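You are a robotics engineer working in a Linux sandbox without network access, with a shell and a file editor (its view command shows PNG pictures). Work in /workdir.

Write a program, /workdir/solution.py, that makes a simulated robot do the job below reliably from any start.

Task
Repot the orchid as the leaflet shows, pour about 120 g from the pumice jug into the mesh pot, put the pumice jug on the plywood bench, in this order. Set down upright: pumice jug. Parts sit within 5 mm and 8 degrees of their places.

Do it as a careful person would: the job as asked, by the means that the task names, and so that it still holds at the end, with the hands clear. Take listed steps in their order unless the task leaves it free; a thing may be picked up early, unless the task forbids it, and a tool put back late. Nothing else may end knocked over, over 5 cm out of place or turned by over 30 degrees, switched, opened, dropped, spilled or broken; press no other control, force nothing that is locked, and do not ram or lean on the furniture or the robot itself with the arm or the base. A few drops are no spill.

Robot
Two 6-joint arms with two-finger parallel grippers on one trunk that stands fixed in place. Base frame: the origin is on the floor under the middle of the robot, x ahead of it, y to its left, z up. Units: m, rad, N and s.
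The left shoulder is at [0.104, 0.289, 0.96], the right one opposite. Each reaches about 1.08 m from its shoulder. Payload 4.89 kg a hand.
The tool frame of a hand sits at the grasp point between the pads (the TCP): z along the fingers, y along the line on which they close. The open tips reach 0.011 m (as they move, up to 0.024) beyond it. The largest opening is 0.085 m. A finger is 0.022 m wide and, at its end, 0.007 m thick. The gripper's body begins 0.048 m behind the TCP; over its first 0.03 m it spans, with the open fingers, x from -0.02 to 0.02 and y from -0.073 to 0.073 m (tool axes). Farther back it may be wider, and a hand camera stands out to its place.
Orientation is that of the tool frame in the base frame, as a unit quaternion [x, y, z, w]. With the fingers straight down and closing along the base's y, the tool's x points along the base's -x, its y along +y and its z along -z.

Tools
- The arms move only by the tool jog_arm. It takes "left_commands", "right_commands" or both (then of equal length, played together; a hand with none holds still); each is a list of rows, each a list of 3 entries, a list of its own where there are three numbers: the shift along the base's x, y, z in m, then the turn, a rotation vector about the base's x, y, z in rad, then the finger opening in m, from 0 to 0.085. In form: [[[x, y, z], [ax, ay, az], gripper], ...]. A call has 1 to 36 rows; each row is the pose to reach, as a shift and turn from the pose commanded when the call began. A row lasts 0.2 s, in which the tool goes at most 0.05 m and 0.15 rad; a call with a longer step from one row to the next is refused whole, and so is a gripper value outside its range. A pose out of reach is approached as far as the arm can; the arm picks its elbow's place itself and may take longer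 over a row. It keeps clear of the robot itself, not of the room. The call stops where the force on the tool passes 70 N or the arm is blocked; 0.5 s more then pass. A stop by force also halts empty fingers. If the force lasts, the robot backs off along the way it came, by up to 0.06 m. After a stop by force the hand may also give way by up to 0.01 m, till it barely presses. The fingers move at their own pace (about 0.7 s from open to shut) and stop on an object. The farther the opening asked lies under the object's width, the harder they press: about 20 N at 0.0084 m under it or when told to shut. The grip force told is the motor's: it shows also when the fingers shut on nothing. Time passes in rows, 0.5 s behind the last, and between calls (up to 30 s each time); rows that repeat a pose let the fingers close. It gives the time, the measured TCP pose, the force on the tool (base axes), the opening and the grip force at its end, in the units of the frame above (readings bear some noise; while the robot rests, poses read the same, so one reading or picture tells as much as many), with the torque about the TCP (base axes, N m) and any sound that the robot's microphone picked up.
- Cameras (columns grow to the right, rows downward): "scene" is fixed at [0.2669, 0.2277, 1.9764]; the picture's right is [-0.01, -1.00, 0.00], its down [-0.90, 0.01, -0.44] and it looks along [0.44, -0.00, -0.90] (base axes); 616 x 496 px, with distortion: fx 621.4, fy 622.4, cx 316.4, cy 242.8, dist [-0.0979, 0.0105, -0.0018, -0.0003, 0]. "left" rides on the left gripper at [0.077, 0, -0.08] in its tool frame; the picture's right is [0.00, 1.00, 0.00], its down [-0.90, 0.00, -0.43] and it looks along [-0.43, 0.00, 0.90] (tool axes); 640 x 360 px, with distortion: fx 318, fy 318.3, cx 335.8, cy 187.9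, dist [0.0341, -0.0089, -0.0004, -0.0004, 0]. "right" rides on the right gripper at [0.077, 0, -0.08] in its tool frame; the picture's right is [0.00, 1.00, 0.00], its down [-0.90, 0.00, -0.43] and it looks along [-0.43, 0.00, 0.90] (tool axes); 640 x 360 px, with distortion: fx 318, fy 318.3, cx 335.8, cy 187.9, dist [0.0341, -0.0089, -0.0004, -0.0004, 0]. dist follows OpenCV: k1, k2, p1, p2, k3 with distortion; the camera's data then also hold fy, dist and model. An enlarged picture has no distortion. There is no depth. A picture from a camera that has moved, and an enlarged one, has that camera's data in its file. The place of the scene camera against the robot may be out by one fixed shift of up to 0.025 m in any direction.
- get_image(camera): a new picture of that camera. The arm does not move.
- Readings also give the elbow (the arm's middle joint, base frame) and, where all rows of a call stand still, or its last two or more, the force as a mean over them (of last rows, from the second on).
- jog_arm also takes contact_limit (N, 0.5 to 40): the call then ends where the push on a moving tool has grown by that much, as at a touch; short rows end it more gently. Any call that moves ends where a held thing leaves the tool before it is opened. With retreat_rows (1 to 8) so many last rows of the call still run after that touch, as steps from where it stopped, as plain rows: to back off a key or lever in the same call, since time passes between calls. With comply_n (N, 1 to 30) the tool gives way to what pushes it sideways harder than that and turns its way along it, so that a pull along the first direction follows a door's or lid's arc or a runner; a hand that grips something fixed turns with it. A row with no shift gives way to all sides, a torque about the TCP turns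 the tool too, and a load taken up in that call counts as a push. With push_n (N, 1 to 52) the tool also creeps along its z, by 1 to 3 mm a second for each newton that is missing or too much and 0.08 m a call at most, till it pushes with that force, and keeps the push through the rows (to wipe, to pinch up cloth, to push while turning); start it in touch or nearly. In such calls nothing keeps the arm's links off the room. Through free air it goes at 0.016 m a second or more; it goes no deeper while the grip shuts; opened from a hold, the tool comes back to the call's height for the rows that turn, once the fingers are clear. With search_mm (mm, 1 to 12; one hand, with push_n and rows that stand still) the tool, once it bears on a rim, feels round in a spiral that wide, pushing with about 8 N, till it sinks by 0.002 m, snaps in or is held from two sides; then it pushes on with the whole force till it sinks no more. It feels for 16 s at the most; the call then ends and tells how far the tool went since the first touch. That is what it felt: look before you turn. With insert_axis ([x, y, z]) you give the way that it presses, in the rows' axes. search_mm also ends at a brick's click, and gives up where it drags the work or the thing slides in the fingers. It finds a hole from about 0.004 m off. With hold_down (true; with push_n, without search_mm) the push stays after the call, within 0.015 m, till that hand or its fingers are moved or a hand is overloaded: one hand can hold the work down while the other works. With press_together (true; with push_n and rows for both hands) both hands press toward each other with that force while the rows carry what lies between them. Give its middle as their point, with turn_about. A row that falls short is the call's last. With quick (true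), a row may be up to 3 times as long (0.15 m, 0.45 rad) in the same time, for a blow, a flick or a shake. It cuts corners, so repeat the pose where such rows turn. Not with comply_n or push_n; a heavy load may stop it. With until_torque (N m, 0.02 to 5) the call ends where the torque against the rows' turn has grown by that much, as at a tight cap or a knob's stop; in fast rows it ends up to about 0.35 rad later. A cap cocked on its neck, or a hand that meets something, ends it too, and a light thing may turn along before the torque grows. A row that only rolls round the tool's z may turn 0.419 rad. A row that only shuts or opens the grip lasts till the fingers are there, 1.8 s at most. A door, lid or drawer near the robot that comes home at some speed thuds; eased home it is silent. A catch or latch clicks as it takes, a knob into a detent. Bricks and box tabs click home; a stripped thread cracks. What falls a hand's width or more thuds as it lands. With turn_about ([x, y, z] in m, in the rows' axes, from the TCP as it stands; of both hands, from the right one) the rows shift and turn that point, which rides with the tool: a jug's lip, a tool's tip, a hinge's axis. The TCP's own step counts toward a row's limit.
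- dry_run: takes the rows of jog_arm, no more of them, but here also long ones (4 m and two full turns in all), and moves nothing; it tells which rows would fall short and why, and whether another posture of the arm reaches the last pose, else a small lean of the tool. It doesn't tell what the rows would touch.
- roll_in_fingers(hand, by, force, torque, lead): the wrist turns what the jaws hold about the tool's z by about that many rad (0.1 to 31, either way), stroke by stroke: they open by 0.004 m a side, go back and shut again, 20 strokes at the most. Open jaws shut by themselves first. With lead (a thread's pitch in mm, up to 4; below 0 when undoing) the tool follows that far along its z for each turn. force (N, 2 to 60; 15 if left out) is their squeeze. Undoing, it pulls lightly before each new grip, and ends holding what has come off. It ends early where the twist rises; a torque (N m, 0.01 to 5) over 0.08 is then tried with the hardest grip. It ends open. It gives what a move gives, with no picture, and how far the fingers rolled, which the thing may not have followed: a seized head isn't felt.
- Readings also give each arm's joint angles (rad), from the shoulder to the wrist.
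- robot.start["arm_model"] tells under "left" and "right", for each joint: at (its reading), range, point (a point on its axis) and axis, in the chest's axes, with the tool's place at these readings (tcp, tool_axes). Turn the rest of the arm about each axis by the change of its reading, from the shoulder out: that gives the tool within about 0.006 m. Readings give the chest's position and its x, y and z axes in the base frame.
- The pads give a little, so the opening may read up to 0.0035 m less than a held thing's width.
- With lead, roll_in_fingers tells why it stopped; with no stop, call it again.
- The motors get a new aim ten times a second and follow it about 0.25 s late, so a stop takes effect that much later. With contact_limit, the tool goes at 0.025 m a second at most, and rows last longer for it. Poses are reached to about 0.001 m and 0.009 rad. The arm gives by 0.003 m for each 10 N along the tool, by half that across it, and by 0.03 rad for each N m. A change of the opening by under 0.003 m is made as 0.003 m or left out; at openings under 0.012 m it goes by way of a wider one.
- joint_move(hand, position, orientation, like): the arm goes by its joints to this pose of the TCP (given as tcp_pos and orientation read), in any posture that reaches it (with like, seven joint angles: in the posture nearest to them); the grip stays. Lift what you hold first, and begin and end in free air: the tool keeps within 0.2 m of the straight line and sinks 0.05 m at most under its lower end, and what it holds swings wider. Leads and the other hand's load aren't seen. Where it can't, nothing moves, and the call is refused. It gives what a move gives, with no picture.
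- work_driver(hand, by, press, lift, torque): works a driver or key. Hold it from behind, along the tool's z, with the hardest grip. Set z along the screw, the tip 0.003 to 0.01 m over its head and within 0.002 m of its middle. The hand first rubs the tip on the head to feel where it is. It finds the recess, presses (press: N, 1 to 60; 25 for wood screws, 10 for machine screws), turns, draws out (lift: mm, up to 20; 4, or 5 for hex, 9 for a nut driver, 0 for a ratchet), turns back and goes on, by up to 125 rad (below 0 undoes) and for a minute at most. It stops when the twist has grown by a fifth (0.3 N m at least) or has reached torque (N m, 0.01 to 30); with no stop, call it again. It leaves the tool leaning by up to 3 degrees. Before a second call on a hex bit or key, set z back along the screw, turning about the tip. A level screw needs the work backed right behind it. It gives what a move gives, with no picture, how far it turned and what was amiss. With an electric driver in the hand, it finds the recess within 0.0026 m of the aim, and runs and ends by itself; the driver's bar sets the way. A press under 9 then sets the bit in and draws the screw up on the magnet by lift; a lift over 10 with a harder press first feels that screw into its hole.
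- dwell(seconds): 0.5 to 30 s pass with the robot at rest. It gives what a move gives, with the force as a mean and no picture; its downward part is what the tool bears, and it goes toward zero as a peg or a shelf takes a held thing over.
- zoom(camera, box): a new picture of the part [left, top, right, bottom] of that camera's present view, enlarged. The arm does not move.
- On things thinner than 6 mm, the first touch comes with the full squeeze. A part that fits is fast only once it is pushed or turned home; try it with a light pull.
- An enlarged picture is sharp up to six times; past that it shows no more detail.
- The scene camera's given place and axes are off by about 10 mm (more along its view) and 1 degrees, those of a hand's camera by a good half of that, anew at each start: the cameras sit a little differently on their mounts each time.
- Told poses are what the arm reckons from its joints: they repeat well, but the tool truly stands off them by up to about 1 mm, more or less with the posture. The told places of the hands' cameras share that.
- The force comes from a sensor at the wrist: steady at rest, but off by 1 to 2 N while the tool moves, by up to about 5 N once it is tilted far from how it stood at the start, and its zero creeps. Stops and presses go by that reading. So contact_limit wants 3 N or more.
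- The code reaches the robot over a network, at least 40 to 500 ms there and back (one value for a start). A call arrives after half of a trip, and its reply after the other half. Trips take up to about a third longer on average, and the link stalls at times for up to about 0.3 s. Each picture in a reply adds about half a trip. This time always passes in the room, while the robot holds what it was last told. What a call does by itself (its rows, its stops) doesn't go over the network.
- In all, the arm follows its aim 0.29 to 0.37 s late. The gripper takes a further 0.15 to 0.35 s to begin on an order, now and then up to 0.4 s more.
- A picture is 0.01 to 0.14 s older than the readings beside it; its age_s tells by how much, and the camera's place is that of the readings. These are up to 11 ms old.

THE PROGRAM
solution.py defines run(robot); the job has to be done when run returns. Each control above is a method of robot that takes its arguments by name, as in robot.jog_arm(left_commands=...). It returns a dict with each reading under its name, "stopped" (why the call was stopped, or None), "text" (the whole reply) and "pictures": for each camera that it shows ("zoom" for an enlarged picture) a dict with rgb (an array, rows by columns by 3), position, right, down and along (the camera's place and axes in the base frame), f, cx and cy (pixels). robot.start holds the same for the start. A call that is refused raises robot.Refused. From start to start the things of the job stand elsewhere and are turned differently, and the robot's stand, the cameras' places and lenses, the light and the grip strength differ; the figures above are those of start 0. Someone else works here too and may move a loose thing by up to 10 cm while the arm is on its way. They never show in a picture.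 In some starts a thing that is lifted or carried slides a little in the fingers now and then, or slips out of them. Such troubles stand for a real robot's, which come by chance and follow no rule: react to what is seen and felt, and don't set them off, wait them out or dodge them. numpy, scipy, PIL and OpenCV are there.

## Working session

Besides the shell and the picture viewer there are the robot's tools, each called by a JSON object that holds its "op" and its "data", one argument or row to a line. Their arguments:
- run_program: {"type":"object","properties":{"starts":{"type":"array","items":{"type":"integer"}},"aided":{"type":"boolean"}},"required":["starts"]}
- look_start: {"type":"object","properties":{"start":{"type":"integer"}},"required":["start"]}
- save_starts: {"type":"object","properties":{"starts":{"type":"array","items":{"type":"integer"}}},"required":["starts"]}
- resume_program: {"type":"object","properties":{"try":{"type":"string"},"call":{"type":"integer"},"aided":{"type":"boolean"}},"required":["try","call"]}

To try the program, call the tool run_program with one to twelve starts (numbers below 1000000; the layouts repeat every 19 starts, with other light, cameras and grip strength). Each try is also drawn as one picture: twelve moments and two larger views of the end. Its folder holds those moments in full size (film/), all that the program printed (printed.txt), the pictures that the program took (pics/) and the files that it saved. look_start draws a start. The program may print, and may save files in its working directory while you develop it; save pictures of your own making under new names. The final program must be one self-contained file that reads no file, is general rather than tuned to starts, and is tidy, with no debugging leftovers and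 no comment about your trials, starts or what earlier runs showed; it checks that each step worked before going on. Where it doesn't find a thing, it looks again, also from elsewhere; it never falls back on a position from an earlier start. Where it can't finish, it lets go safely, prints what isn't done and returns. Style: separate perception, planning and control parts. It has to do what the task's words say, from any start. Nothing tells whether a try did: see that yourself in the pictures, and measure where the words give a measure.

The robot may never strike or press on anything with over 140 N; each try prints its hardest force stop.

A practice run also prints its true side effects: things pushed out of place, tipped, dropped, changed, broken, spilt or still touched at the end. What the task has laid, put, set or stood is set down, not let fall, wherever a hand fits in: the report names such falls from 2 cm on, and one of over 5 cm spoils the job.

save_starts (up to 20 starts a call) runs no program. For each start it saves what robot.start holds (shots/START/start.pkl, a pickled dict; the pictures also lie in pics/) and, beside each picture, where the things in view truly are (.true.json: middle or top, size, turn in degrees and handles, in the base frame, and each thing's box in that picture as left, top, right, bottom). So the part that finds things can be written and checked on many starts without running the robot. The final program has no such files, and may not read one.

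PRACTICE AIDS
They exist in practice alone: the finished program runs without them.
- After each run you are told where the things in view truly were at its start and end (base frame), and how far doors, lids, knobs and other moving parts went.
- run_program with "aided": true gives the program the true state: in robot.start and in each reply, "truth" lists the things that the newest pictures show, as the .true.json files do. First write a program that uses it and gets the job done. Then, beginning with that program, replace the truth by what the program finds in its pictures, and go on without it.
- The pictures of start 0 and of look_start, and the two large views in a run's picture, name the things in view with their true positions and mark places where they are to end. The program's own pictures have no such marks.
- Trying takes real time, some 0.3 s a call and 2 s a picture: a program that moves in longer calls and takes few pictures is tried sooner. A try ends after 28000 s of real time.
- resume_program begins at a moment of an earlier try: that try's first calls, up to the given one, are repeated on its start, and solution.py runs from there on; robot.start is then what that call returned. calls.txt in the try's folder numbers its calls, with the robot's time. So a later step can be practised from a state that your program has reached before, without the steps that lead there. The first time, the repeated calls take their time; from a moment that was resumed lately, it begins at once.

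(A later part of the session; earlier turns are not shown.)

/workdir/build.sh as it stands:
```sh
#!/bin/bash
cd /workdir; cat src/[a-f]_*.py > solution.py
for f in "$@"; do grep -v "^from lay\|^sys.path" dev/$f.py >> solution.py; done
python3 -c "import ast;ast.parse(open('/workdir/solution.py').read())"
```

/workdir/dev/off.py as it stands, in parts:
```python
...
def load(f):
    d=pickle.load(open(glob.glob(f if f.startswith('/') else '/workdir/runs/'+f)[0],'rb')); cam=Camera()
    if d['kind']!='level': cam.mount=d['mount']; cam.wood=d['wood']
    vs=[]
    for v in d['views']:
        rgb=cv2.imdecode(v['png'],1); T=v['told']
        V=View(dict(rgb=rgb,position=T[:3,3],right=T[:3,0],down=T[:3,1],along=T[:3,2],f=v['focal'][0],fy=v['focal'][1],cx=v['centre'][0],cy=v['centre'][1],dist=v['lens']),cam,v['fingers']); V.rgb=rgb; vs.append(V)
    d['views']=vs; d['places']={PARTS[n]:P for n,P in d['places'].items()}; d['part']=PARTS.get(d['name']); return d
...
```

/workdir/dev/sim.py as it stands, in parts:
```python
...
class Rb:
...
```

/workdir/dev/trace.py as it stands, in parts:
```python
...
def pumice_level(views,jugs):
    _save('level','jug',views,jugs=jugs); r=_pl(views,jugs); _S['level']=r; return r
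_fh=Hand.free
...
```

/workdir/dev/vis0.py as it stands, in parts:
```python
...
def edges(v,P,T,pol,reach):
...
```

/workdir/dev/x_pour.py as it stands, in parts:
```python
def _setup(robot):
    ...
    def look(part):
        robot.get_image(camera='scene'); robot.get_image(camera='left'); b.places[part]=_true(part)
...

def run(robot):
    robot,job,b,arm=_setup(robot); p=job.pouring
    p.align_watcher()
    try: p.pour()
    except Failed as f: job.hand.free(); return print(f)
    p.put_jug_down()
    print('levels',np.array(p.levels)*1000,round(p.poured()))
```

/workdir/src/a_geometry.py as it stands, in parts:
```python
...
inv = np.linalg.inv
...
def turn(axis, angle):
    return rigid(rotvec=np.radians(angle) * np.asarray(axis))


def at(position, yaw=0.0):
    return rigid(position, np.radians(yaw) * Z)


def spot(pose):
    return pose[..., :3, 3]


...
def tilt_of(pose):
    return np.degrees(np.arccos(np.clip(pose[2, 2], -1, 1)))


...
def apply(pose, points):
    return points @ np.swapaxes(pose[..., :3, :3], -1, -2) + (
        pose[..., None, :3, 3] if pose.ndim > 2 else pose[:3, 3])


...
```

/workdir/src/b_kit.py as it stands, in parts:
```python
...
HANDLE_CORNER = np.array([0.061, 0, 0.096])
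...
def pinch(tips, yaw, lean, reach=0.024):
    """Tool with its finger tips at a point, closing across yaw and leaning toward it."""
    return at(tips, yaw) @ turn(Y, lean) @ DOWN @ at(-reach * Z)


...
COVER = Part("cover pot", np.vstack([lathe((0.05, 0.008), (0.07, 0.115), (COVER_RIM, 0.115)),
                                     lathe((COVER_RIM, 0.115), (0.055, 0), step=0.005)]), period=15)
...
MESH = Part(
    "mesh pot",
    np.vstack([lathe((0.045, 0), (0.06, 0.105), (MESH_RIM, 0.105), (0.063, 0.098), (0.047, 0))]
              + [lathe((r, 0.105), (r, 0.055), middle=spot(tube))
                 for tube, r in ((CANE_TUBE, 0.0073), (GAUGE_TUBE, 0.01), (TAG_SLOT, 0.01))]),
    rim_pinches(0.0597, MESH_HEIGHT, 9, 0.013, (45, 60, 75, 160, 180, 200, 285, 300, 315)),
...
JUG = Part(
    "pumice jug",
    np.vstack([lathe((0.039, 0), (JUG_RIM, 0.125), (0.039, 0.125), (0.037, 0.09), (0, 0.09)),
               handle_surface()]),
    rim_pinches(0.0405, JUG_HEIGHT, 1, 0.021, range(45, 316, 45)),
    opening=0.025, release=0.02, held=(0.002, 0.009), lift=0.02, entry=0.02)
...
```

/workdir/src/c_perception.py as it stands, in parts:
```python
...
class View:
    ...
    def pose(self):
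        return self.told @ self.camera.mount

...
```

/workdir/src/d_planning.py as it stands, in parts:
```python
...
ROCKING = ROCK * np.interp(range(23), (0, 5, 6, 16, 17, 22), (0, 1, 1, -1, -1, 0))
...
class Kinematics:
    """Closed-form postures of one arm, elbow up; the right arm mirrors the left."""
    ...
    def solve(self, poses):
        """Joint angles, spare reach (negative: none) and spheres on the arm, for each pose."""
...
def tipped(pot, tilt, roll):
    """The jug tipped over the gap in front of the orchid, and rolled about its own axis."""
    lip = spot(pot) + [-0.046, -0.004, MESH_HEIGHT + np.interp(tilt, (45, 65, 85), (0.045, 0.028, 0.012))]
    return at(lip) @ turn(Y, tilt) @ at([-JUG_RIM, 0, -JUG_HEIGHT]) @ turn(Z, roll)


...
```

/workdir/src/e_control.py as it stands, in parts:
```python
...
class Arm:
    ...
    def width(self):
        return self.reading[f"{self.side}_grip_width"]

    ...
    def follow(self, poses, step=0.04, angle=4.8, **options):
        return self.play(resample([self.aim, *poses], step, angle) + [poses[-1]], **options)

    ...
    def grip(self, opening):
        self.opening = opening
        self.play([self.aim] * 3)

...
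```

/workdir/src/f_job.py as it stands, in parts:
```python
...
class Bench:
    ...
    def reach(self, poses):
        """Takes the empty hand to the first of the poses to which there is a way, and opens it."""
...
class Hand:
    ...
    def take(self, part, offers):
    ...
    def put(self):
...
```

```bash
cd /workdir; sed -i "s/    _save('level','jug',views,jugs=jugs); r=/    _save('level','jug',views,jugs=jugs); _V.clear(); r=/" dev/trace.py; awk '$1>=640 && $1<=960' runs/051_start203/log.txt | cut -c1-150; cd dev; python3 - <<'EOF'
from off import *
from sim import Rb
K=Kinematics(Rb.start,'left')
for f in sorted(glob.glob('/workdir/runs/051_start203/*side*'))[:12]:
    d=load(f); h=d['held']; pot=d['places'][MESH]; dip=tilt_of(inv(h))-90
    out=[]
    for roll in (160,170,180,190,200):
        sp=[K.solve(np.array([tipped(pot,t,roll+r) for r in ROCKING])@inv(h))[1].min()*1000 for t in (87,93)]
        out.append('%d/%d'%tuple(sp))
    print(f[-20:],'dip %.1f'%dip,'tilt %.0f'%tilt_of(d['tool']@h),apply(h,HANDLE_CORNER)*1000,out)
EOF
```

```text
  651   took pumice jug w 0.0109 F 20.6 tool [546.4 -130.5 864.8] yaw -22.8 tilt 90.0
  655    jug slid [-2.3  0.8] swing 2.9 su 0.67 tilt 2.9 
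  665 POURED 0.0 level 80.9
  688    jug slid [4.4 3.5] swing -19.3 su 0.62 tilt 64.7 
  692 TIP 9 [87. 93.]
  705   lowered pumice jug feels 2 [-0.5  0.4  1.8] tilt 1
  718 look pumice jug [604.4 -162.6 739.1] yaw 150.3 tilt 0.0 su 0.82
  736   took pumice jug w 0.0109 F 21.1 tool [548.2 -130.8 865.6] yaw 146.6 tilt 90.5
  747    jug slid [-3.6  0.6] swing 3.1 su 0.66 tilt 3.3 
  758 POURED 2.2 level 80.0
  781    jug slid [2.1 9. ] swing -25.5 su 0.38 tilt 58.9 
  785 TIP 9 [87. 93.]
  798   lowered pumice jug feels 2 [ 0.7 -0.6  1.9] tilt 0
  810 look pumice jug [606.1 -168.5 739.1] yaw 156.2 tilt 0.0 su 0.76
  829   took pumice jug w 0.0109 F 20.8 tool [545.2 -141.9 864.5] yaw -26.5 tilt 85.5
  840    jug slid [-3.8  1.4] swing 6.6 su 0.64 tilt 7.0 
  851 POURED 5.9 level 78.5
  927 TIP 9 [87. 93.]
  950 POURED 100.8 level 40.1
03/d034_side_jug.pkl dip -2.9 tilt 3 [-2.3 -0.   5.1] ['22/26', '54/58', '88/85', '72/66', '50/46']
03/d036_side_jug.pkl dip -3.2 tilt 65 [-3.7 -0.   2.3] ['22/26', '54/57', '88/90', '71/71', '50/50']
03/d037_side_jug.pkl dip 19.3 tilt 65 [ 4.4 -0.   7.8] ['58/25', '38/7', '16/-16', '-16/-29', '-28/-48']
03/d040_side_jug.pkl dip -3.1 tilt 3 [-3.6 -0.   4.9] ['22/26', '54/58', '88/87', '72/68', '50/48']
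03/d042_side_jug.pkl dip -3.4 tilt 66 [-3.7 -0.   2.9] ['22/26', '54/57', '88/90', '71/71', '49/51']
03/d043_side_jug.pkl dip 25.5 tilt 59 [ 2.1 -0.  13.3] ['32/0', '11/-18', '-16/-36', '-30/-54', '-51/-72']
03/d046_side_jug.pkl dip -11.6 tilt 7 [-3.8 -0.   6.6] ['15/20', '51/54', '83/90', '55/64', '31/39']
03/d048_side_jug.pkl dip -11.9 tilt 66 [-4.5 -0.   5.1] ['15/20', '51/54', '83/90', '55/64', '30/38']
03/d049_side_jug.pkl dip -9.7 tilt 85 [-3.3 -0.   5.5] ['16/21', '51/55', '86/90', '59/67', '35/43']
03/d050_side_jug.pkl dip -6.6 tilt 86 [-2.2 -0.   6.3] ['19/23', '52/56', '87/90', '65/73', '42/49']
03/d051_side_jug.pkl dip -3.8 tilt 88 [-1.3 -0.   6.6] ['21/25', '54/57', '88/88', '70/68', '49/48']
03/d052_side_jug.pkl dip -1.8 tilt 91 [-1.1 -0.   6.8] ['24/28', '55/59', '89/78', '74/59', '53/39']
```

```bash
cd /workdir; python3 - <<'EOF'
s=open('dev/x_pour.py').read(); s=s[:s.index('def run(robot):')]
s+='''def hp(dip,z,gap=0.0):
    slope=np.radians(dip); ahead=(0.0197-gap-0.011*abs(np.sin(slope)))/np.cos(slope)
    return pinch([0.061,0,z],180,dip-90,0.024-ahead)
def run(robot):
    robot,job,b,arm=_setup(robot); p=job.pouring; h=job.hand; R=job.watcher
    b.look(JUG); st=at([b.edges[0]+0.08,b.places[COVER][1,3]-0.31,0.74],165)
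    h.take(JUG,lambda:[[(st,0)]]); h.put(); b.look(JUG); J=b.places[JUG]
    b.reach([J@hp(0,0.096)@at(-0.06*Z)]); arm.grip(0.03)
    top=J@pinch([-0.0405,0,0.104],-90,0)
    if top[1,0]<0: top=top@turn(Z,180)
    R.opening=0.025; R.follow([at(0.15*Z)@top]); R.follow([top],0.01); R.grip(0); print('R',R.width())
    ay=J[:3,1]; c=apply(J,np.array([0.064,0,0.097]))
    def read():
        r=robot.dwell(seconds=0.5); F=np.array(r['left_wrist_force']); T=np.array(r['left_wrist_torque'])+np.cross(spot(arm.pose())-c,F); return np.r_[T@ay*1000,F@J[:3,0],F[2]]
    for z in ZS:
      for dip in DIPS:
        row=[]
        for sense in (1,-1):
            T=J@hp(dip,z); arm.opening=0.03; arm.follow([T@at(-0.01*Z),T],0.01); base=read(); arm.grip(0); out=[]
            for a in (2.5,5,8):
                arm.follow([at(c)@turn(ay,sense*a)@at(-c)@T],0.01,2); out.append(read()-base)
            F=arm.reading['left_finger_force']; arm.grip(0.03); arm.follow([arm.aim@at(-0.01*Z)],0.01)
            row.append(' '.join('%4.0f'%abs(o[0]) for o in out)+' (%.0f,%.0f)'%tuple(out[-1][1:]))
        print(z,'%3d'%dip,F,'| upright',row[0],'| pour',row[1])
ZS=(0.088,0.093,0.098,0.103); DIPS=(-10,0,10,20)
'''
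open('dev/x_torque.py','w').write(s)
EOF
./build.sh trace x_torque
```

```text
(no output)
```

{"op": "run_program", "data": {
  "starts": [183],
  "aided": true
}}

```text
start 183: the program ran to its end; ended at 589 s after 378 calls; force stops 0; side effects: none; picture: runs/052_start183/film.png
truly, at the start (base frame, m): pot riser middle [0.701, 0.028, 0.75], turned -34.0 degrees; mesh pot middle [0.856, -0.014, 0.793], turned -172.0 degrees; air cone middle [0.791, 0.28, 0.764], turned 96.0 degrees; potbound orchid middle [0.964, 0.358, 0.869], turned -88.0 degrees; green cane middle [0.738, 0.348, 0.846], turned -90.0 degrees; water level gauge middle [0.735, 0.301, 0.791], turned -90.0 degrees; yellow name tag middle [0.736, 0.251, 0.791], turned -90.0 degrees; pumice jug middle [0.722, -0.144, 0.803], turned -85.0 degrees; plywood bench top [0.96, -0.179, 0.74], turned -90.0 degrees
truly, at the end (base frame, m): pot riser middle [0.701, 0.028, 0.75], turned -34.0 degrees; mesh pot middle [0.856, -0.014, 0.793], turned -172.0 degrees; air cone middle [0.791, 0.28, 0.764], turned 96.0 degrees; potbound orchid middle [0.964, 0.358, 0.869], turned -88.0 degrees; green cane middle [0.738, 0.348, 0.846], turned -90.0 degrees; water level gauge middle [0.735, 0.301, 0.791], turned -90.0 degrees; yellow name tag middle [0.736, 0.251, 0.791], turned -90.0 degrees; pumice jug middle [0.682, -0.144, 0.803], turned 164.0 degrees; red riser middle [0.75, -0.254, 0.784], turned -90.0 degrees; green riser middle [0.75, -0.306, 0.807], turned -90.0 degrees; blue riser middle [0.75, -0.358, 0.799], turned -90.0 degrees; green mist nozzle middle [0.88, -0.299, 0.755], turned -90.0 degrees; blue mist nozzle middle [0.94, -0.299, 0.755], turned -90.0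 degrees; glazed cover pot middle [0.88, 0.161, 0.798], turned -90.0 degrees
R 0.0
0.088 -10 21.6 | upright   73  144   77 (-0,-0) | pour  201   45  109 (0,5)
0.088   0 21.9 | upright  226  228  157 (-2,0) | pour  242  210  169 (-1,-0)
0.088  10 22.1 | upright  193  214  294 (-1,1) | pour   74  208  256 (-1,-1)
0.088  20 22.3 | upright  222  199  244 (-0,0) | pour  200  255   95 (0,0)
0.093 -10 22.4 | upright  153  219  124 (-1,0) | pour  237  156  282 (-0,5)
0.093   0 21.6 | upright   39  140  239 (-1,1) | pour  205  214  251 (-0,4)
0.093  10 21.6 | upright  129  271  253 (-1,0) | pour  193  238  274 (1,6)
0.093  20 21.9 | upright  140  152  235 (-2,-0) | pour  134  124  261 (0,-0)
0.098 -10 22.1 | upright   91  258  158 (-1,1) | pour   88   95  194 (-1,8)
0.098   0 22.0 | upright   58  139   47 (-1,-0) | pour  144  378  486 (1,4)
0.098  10 21.9 | upright  137  155  217 (-1,1) | pour  194  206  367 (1,6)
0.098  20 21.6 | upright  191  274  338 (-1,1) | pour   57  187  182 (-0,6)
0.103 -10 22.0 | upright   96  254  129 (1,-0) | pour   26  143  105 (-0,6)
0.103   0 21.9 | upright   62  115  101 (-1,-0) | pour  351  336  486 (3,7)
0.103  10 22.5 | upright   51  179  200 (-1,1) | pour  297  300  318 (0,5)
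0.103  20 22.0 | upright  297  354  305 (-1,1) | pour  207  290  314 (-1,5)
```

```bash
cd /workdir; ls; cat build.sh; wc -l src/*; ls dev; ls runs | tail -5
```

```text
build.sh
dev
mont.py
pics
runs
shots
solution.py
src
start0
#!/bin/bash
cd /workdir; cat src/[a-f]_*.py > solution.py
for f in "$@"; do grep -v "^from lay\|^sys.path" dev/$f.py >> solution.py; done
python3 -c "import ast;ast.parse(open('/workdir/solution.py').read())"
  140 src/a_geometry.py
  158 src/b_kit.py
  447 src/c_perception.py
  351 src/d_planning.py
   66 src/e_control.py
  440 src/f_job.py
 1602 total
aided.py
ba0.py
ba1.py
cal.pkl
dat.py
e1.py
e10.py
e11.py
e12.py
e13.py
e14.py
e15.py
e16.py
e2.py
e3.py
e4.py
e5.py
e6.py
e7.py
e8.py
e9.py
gauge0.py
lay.py
lib0.py
lib1.py
logs.py
meas.py
mkworlds.py
mont.py
off.py
orch1.py
orch2.py
orch3.py
orch4.py
pt.py
resume.py
sim.py
t1.py
t2.py
t_bench.py
t_cal.py
t_cov.py
t_dbg.py
t_hand.py
t_jug.py
t_kin.py
t_look.py
t_pg.py
t_plan.py
t_pour.py
t_seat.py
trace.py
vis0.py
world0.py
worlds.pkl
x1.py
x2.py
x_dry.py
x_grip.py
x_pour.py
x_survey.py
x_torque.py
051_start203
051_start204
051_start206
051_start207
052_start183
```

```bash
cd /workdir; cat src/a_geometry.py src/b_kit.py
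```

```text
"""Repot an orchid and top it up with pumice.

The left arm does the work; the right one lends its camera. Poses are 4x4 matrices in the base
frame, lengths are metres and angles degrees. A thing's frame lies in the middle of its foot.
The file has five parts: geometry and the kit, perception, planning, control, and the job.
"""
from collections import Counter
from contextlib import suppress
from dataclasses import dataclass, replace
from functools import cached_property, lru_cache, partial
from itertools import islice, product

import cv2
import numpy as np
from scipy.ndimage import map_coordinates
from scipy.optimize import least_squares
from scipy.spatial import cKDTree
from scipy.spatial.transform import Rotation

# ======================================================================================
# Geometry
# ======================================================================================

X, Y, Z = np.eye(3)
DOWN = np.diag([-1.0, 1.0, -1.0, 1.0])
norm = np.linalg.norm
inv = np.linalg.inv


class Failed(Exception):
    """A step did not work out; the message says what was seen or felt."""


def toward(yaw):
    return np.array([np.cos(np.radians(yaw)), np.sin(np.radians(yaw)), 0.0])


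def bearing(vector):
    return np.degrees(np.arctan2(vector[1], vector[0]))


def wrap(angle, period=360):
    return (angle + period / 2) % period - period / 2


def rigid(position=(0, 0, 0), rotvec=(0, 0, 0)):
    pose = np.eye(4)
    pose[:3, :3] = cv2.Rodrigues(np.array(rotvec, float))[0]
    pose[:3, 3] = position
    return pose


def rigids(changes):
    """Poses from rows of a shift and a rotation vector."""
    poses = np.tile(np.eye(4), (len(changes), 1, 1))
    poses[:, :3, :3] = Rotation.from_rotvec(changes[:, 3:]).as_matrix()
    poses[:, :3, 3] = changes[:, :3]
    return poses


def turn(axis, angle):
    return rigid(rotvec=np.radians(angle) * np.asarray(axis))


def at(position, yaw=0.0):
    return rigid(position, np.radians(yaw) * Z)


def spot(pose):
    return pose[..., :3, 3]


def yaw_of(pose):
    return bearing(pose[:3, 0])


def tilt_of(pose):
    return np.degrees(np.arccos(np.clip(pose[2, 2], -1, 1)))


def rotvec(start, end):
    return Rotation.from_matrix(end[:3, :3] @ start[:3, :3].T).as_rotvec()


def apply(pose, points):
    return points @ np.swapaxes(pose[..., :3, :3], -1, -2) + (
        pose[..., None, :3, 3] if pose.ndim > 2 else pose[:3, 3])


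def resample(poses, step, angle):
    """The path through the poses, without its first one, in pieces of at most step and angle."""
    out = []
    for start, end in zip(poses, poses[1:]):
        move, swing = spot(end) - spot(start), rotvec(start, end)
        count = max(1, int(np.ceil(max(norm(move) / step, np.degrees(norm(swing)) / angle))))
        for part in np.arange(1, count + 1) / count:
            pose = rigid(rotvec=swing * part) @ start
            pose[:3, 3] = spot(start) + move * part
            out.append(pose)
    return out


def line(start, end, step):
    start, end = np.array(start, float), np.array(end, float)
    return np.linspace(start, end, int(np.ceil(norm(end - start) / step)) + 1)


def circle(radius, height, count, middle=(0, 0)):
    angle = np.linspace(0, 2 * np.pi, count, endpoint=False)
    return np.c_[middle[0] + radius * np.cos(angle), middle[1] + radius * np.sin(angle),
                 np.full(count, height)]


def dashes(points):
    """Short strokes, as pairs of points, along the line through the points."""
    middles = (points[1:] + points[:-1]) / 2
    return np.stack([middles, middles + np.diff(points, axis=0) / 100], 1)


def ring(radius, height, count, middle=(0, 0)):
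    points = circle(radius, height, count, middle)
    return np.stack([points, points + (np.roll(points, -1, 0) - np.roll(points, 1, 0)) / 100], 1)


def chain(*corners, step=0.005):
    return np.vstack([dashes(line(a, b, step)) for a, b in zip(corners, corners[1:])])


def lathe(*profile, middle=(0, 0), step=0.003):
    """Points on the surface swept by a profile of (radius, height) corners."""
    return np.vstack([circle(r, z, 1 + int(2 * np.pi * r / step), middle)
                      for a, b in zip(profile, profile[1:]) for r, z in line(a, b, step)])


def block(low, high, step=0.003):
    """Points on the faces of a box."""
    axes = [line([a], [b], step)[:, 0] for a, b in zip(low, high)]
    grid = np.stack(np.meshgrid(*axes), -1).reshape(-1, 3)
    return grid[(np.isclose(grid, low) | np.isclose(grid, high)).any(1)]


# ======================================================================================
# The kit: shapes of its parts, where they belong and how they can be held
# ======================================================================================

COVER_RIM, COVER_HEIGHT = 0.0745, 0.115
MESH_RIM, MESH_HEIGHT = 0.0662, 0.105
JUG_RIM, JUG_HEIGHT = 0.043, 0.125
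HANDLE_CORNER = np.array([0.061, 0, 0.096])
GRAMS_TO_POUR, GRAMS_A_METRE = 120, 2470       # the latter: pumice in the jug, by its level
CANE_TUBE = at(0.047 * X)
GAUGE_TUBE = at(0.045 * toward(-118))
TAG_SLOT = at(0.048 * toward(118), 118)
LEAF_FAN = ((0.075, -0.029, 0.029), (0.125, -0.030, 0.030), (0.160, -0.045, 0.042),
            (0.185, -0.074, 0.073), (0.235, -0.082, 0.078), (0.252, -0.086, -0.020))


@dataclass(frozen=True)
class Grasp:
    tool: np.ndarray      # the tool in the thing's frame
    back: np.ndarray      # from there to where the open hand is clear of the thing
    cost: float = 0.0


@dataclass(frozen=True, eq=False)
class Part:
    """A thing and one way to handle it; parts of the same name stand for the same thing."""
    name: str
    surface: np.ndarray
    grasps: tuple = ()
    period: int = 360           # it is the same after a turn by this much
    opening: float = 0.0        # fingers on the way in
    squeeze: float = 0.0        # opening asked for when gripping
    release: float = 0.0        # fingers on the way out
    held: tuple = (0.0, 0.0)    # range of the opening read with the thing in the hand
    lift: float = 0.03          # way up that frees it where it first stands
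    entry: float = 0.03         # way down into its place
    early: float = 0.018        # a touch within this height over its place counts as resting there
    leans: tuple = ((0, 0),)    # how far it may lean at the foot and the top of those ways
    foot: float = 0.0           # height of its foot over the bench where it first stands
    slack: float = np.inf       # least slide in the fingers that the hand's camera can tell

    def __eq__(self, other):
        return self.name == other.name

    def __hash__(self):
        return hash(self.name)


def finger_tip(opening):
    """How far the finger tips reach beyond the TCP."""
    return np.sqrt(0.057 ** 2 - (opening / 2 - 0.005) ** 2) - 0.0328


def pinch(tips, yaw, lean, reach=0.024):
    """Tool with its finger tips at a point, closing across yaw and leaning toward it."""
    return at(tips, yaw) @ turn(Y, lean) @ DOWN @ at(-reach * Z)


def corner_pinch(corner, yaw, lean):
    """As pinch, placed by the pads' leading corner, which is the higher one."""
    return pinch(corner, yaw, lean) @ at(-np.sign(lean) * 0.011 * X)


def rim_pinches(radius, height, slope, depth, azimuths):
    grasps = []
    for azimuth, side, lean in product(azimuths, (90, -90), (0, 15, -15, 30, -30, 45, -45, 55, -55)):
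        wall = turn(Z, azimuth) @ at([radius, 0, height]) @ turn(Y, slope)
        tips = (0.008 * abs(np.sin(np.radians(lean))) - depth) * Z
        grasps.append(Grasp(wall @ pinch(tips, side, lean), wall[:3, 2] * 0.045, abs(lean) / 45))
    return tuple(grasps)


def orchid_surface():
    height, left, right = np.array(LEAF_FAN).T
    rows = [block((np.interp(z, height, left), -0.014, z), (np.interp(z, height, right), 0.02, z),
                  0.004) for z in np.arange(0.075, 0.253, 0.004)]
    return np.vstack(rows + [lathe((0.024, 0.006), (0.024, 0.075))])


def handle_surface():
    bends = ((0.042, 0, 0.103), (0.066, 0, 0.102), (0.0745, 0, 0.093), (0.0745, 0, 0.04),
             (0.04, 0, 0.025))
    core = np.vstack([line(a, b, 0.003) for a, b in zip(bends, bends[1:])])
    return np.vstack([core + 0.0055 * side for side in (X, -X, Y, -Y, Z, -Z)])


def along_tool(tool, way, cost=0.0):
    return Grasp(tool, -way * tool[:3, 2], cost)


def handle_pinch(dip):
    """The finger tips reach to the jug's wall, which then keeps the jug from swinging far between the pads."""
    slope = np.radians(dip)
    ahead = (0.0197 - 0.011 * abs(np.sin(slope))) / np.cos(slope)
    return along_tool(pinch(HANDLE_CORNER, 180, dip - 90, 0.024 - ahead), 0.045)


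COVER = Part("cover pot", np.vstack([lathe((0.05, 0.008), (0.07, 0.115), (COVER_RIM, 0.115)),
                                     lathe((COVER_RIM, 0.115), (0.055, 0), step=0.005)]), period=15)
OLD_POT = Part("old pot", lathe((0.03, 0), (0.038, 0.07), (0.044, 0.072)))
HOLDER = Part("holder", block((-0.02, -0.075, 0), (0.02, 0.075, 0.035)))
RISER = Part(
    "riser", lathe((0.043, 0), (0.043, 0.02), (0.047, 0.02), (0.047, 0)),
    tuple(Grasp(pinch([0.025, 0, 0.01], 180, lean), 0.05 * Z, abs(lean - 15) / 20)
          for lean in (15, 10, 20)),
    period=60, opening=0.016, release=0.013, held=(0.0015, 0.0045), entry=0.12, slack=0.002)
MESH = Part(
    "mesh pot",
    np.vstack([lathe((0.045, 0), (0.06, 0.105), (MESH_RIM, 0.105), (0.063, 0.098), (0.047, 0))]
              + [lathe((r, 0.105), (r, 0.055), middle=spot(tube))
                 for tube, r in ((CANE_TUBE, 0.0073), (GAUGE_TUBE, 0.01), (TAG_SLOT, 0.01))]),
    rim_pinches(0.0597, MESH_HEIGHT, 9, 0.013, (45, 60, 75, 160, 180, 200, 285, 300, 315)),
    opening=0.024, release=0.016, held=(0.002, 0.007), entry=0.105, slack=0.001)
CONE = Part(
    "air cone", lathe((0.024, 0), (0.024, 0.004), (0.0115, 0.004), (0.0115, 0.035), (0.004, 0.048)),
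    tuple(along_tool(pinch(0.027 * Z, 0, lean, 0.023), 0.06, abs(lean) / 30)
          for lean in (0, 20, -20, 40, -40)),
    period=15, opening=0.04, squeeze=0.012, release=0.027, held=(0.018, 0.026), entry=0.115, slack=0.003)
ORCHID = Part(
    "orchid", orchid_surface(),
    tuple(Grasp(at([0.015, 0, 0.2], yaw) @ DOWN, 0.08 * Z) for yaw in (0, 180)),
    opening=0.08, squeeze=0.016, release=0.045, held=(0.022, 0.032), lift=0.085, entry=0.11,
    leans=((0, 0), (0, 5), (0, 9), (2, 11), (4, 13), (6, 15)), foot=0.004, slack=0.009)
CANE = Part(
    "cane", lathe((0.0035, 0), (0.0035, 0.2), (0, 0.2)),
    tuple(Grasp(pinch([-0.006 * np.sin(np.radians(lean)), 0, 0.175], 0, lean), 0.045 * Z,
                abs(lean) / 30) for lean in (0, 10, 20, 30, -10, -20, -30)),
    period=15, opening=0.03, release=0.016, held=(0.004, 0.009), lift=0.045, entry=0.06, foot=0.006)
GAUGE = Part(
    "gauge", lathe((0.006, 0), (0.006, 0.091), (0, 0.091)),
    tuple(along_tool(corner_pinch([-0.006 * np.sign(lean), 0, 0.076], 0, lean), 0.045,
                     abs(abs(lean) - 25) / 30) for lean in (25, 35, -25, -35)),
    period=15, opening=0.03, squeeze=0.004, release=0.02, held=(0.009, 0.014), lift=0.045, entry=0.06,
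    foot=0.006)
TAG = Part(
    "name tag", block((-0.001, -0.009, 0), (0.001, 0.009, 0.09), 0.002),
    tuple(along_tool(corner_pinch(0.077 * Z - 0.002 * Y, side * 90, side * lean), 0.04,
                     abs(lean - 35) / 30) for side in (1, -1) for lean in (25, 35, 45, 55)),
    opening=0.018, release=0.01, held=(0.0008, 0.0035), lift=0.045, entry=0.05, foot=0.006)
JUG = Part(
    "pumice jug",
    np.vstack([lathe((0.039, 0), (JUG_RIM, 0.125), (0.039, 0.125), (0.037, 0.09), (0, 0.09)),
               handle_surface()]),
    rim_pinches(0.0405, JUG_HEIGHT, 1, 0.021, range(45, 316, 45)),
    opening=0.025, release=0.02, held=(0.002, 0.009), lift=0.02, entry=0.02)
JUG_BY_HANDLE = Part(
    "pumice jug", JUG.surface, tuple(handle_pinch(dip) for dip in (20, 15, 10, 5, 0, -5, -10, -15)),
    opening=0.04, release=0.04, held=(0.008, 0.013), entry=0.04, early=0.035)

# The leaflet's steps: each part, what it goes into, and its place in the frame of that.
SEATS = {RISER: (COVER, at(0.008 * Z, 90)),
         MESH: (COVER, at(0.028 * Z)),
         CONE: (MESH, at(0.004 * Z, -62)),
         ORCHID: (MESH, at(0.004 * Z, -90)),
         CANE: (MESH, CANE_TUBE @ at(0.064 * Z)),
         GAUGE: (MESH, GAUGE_TUBE @ at(0.064 * Z)),
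         TAG: (MESH, TAG_SLOT @ at(0.074 * Z))}
```

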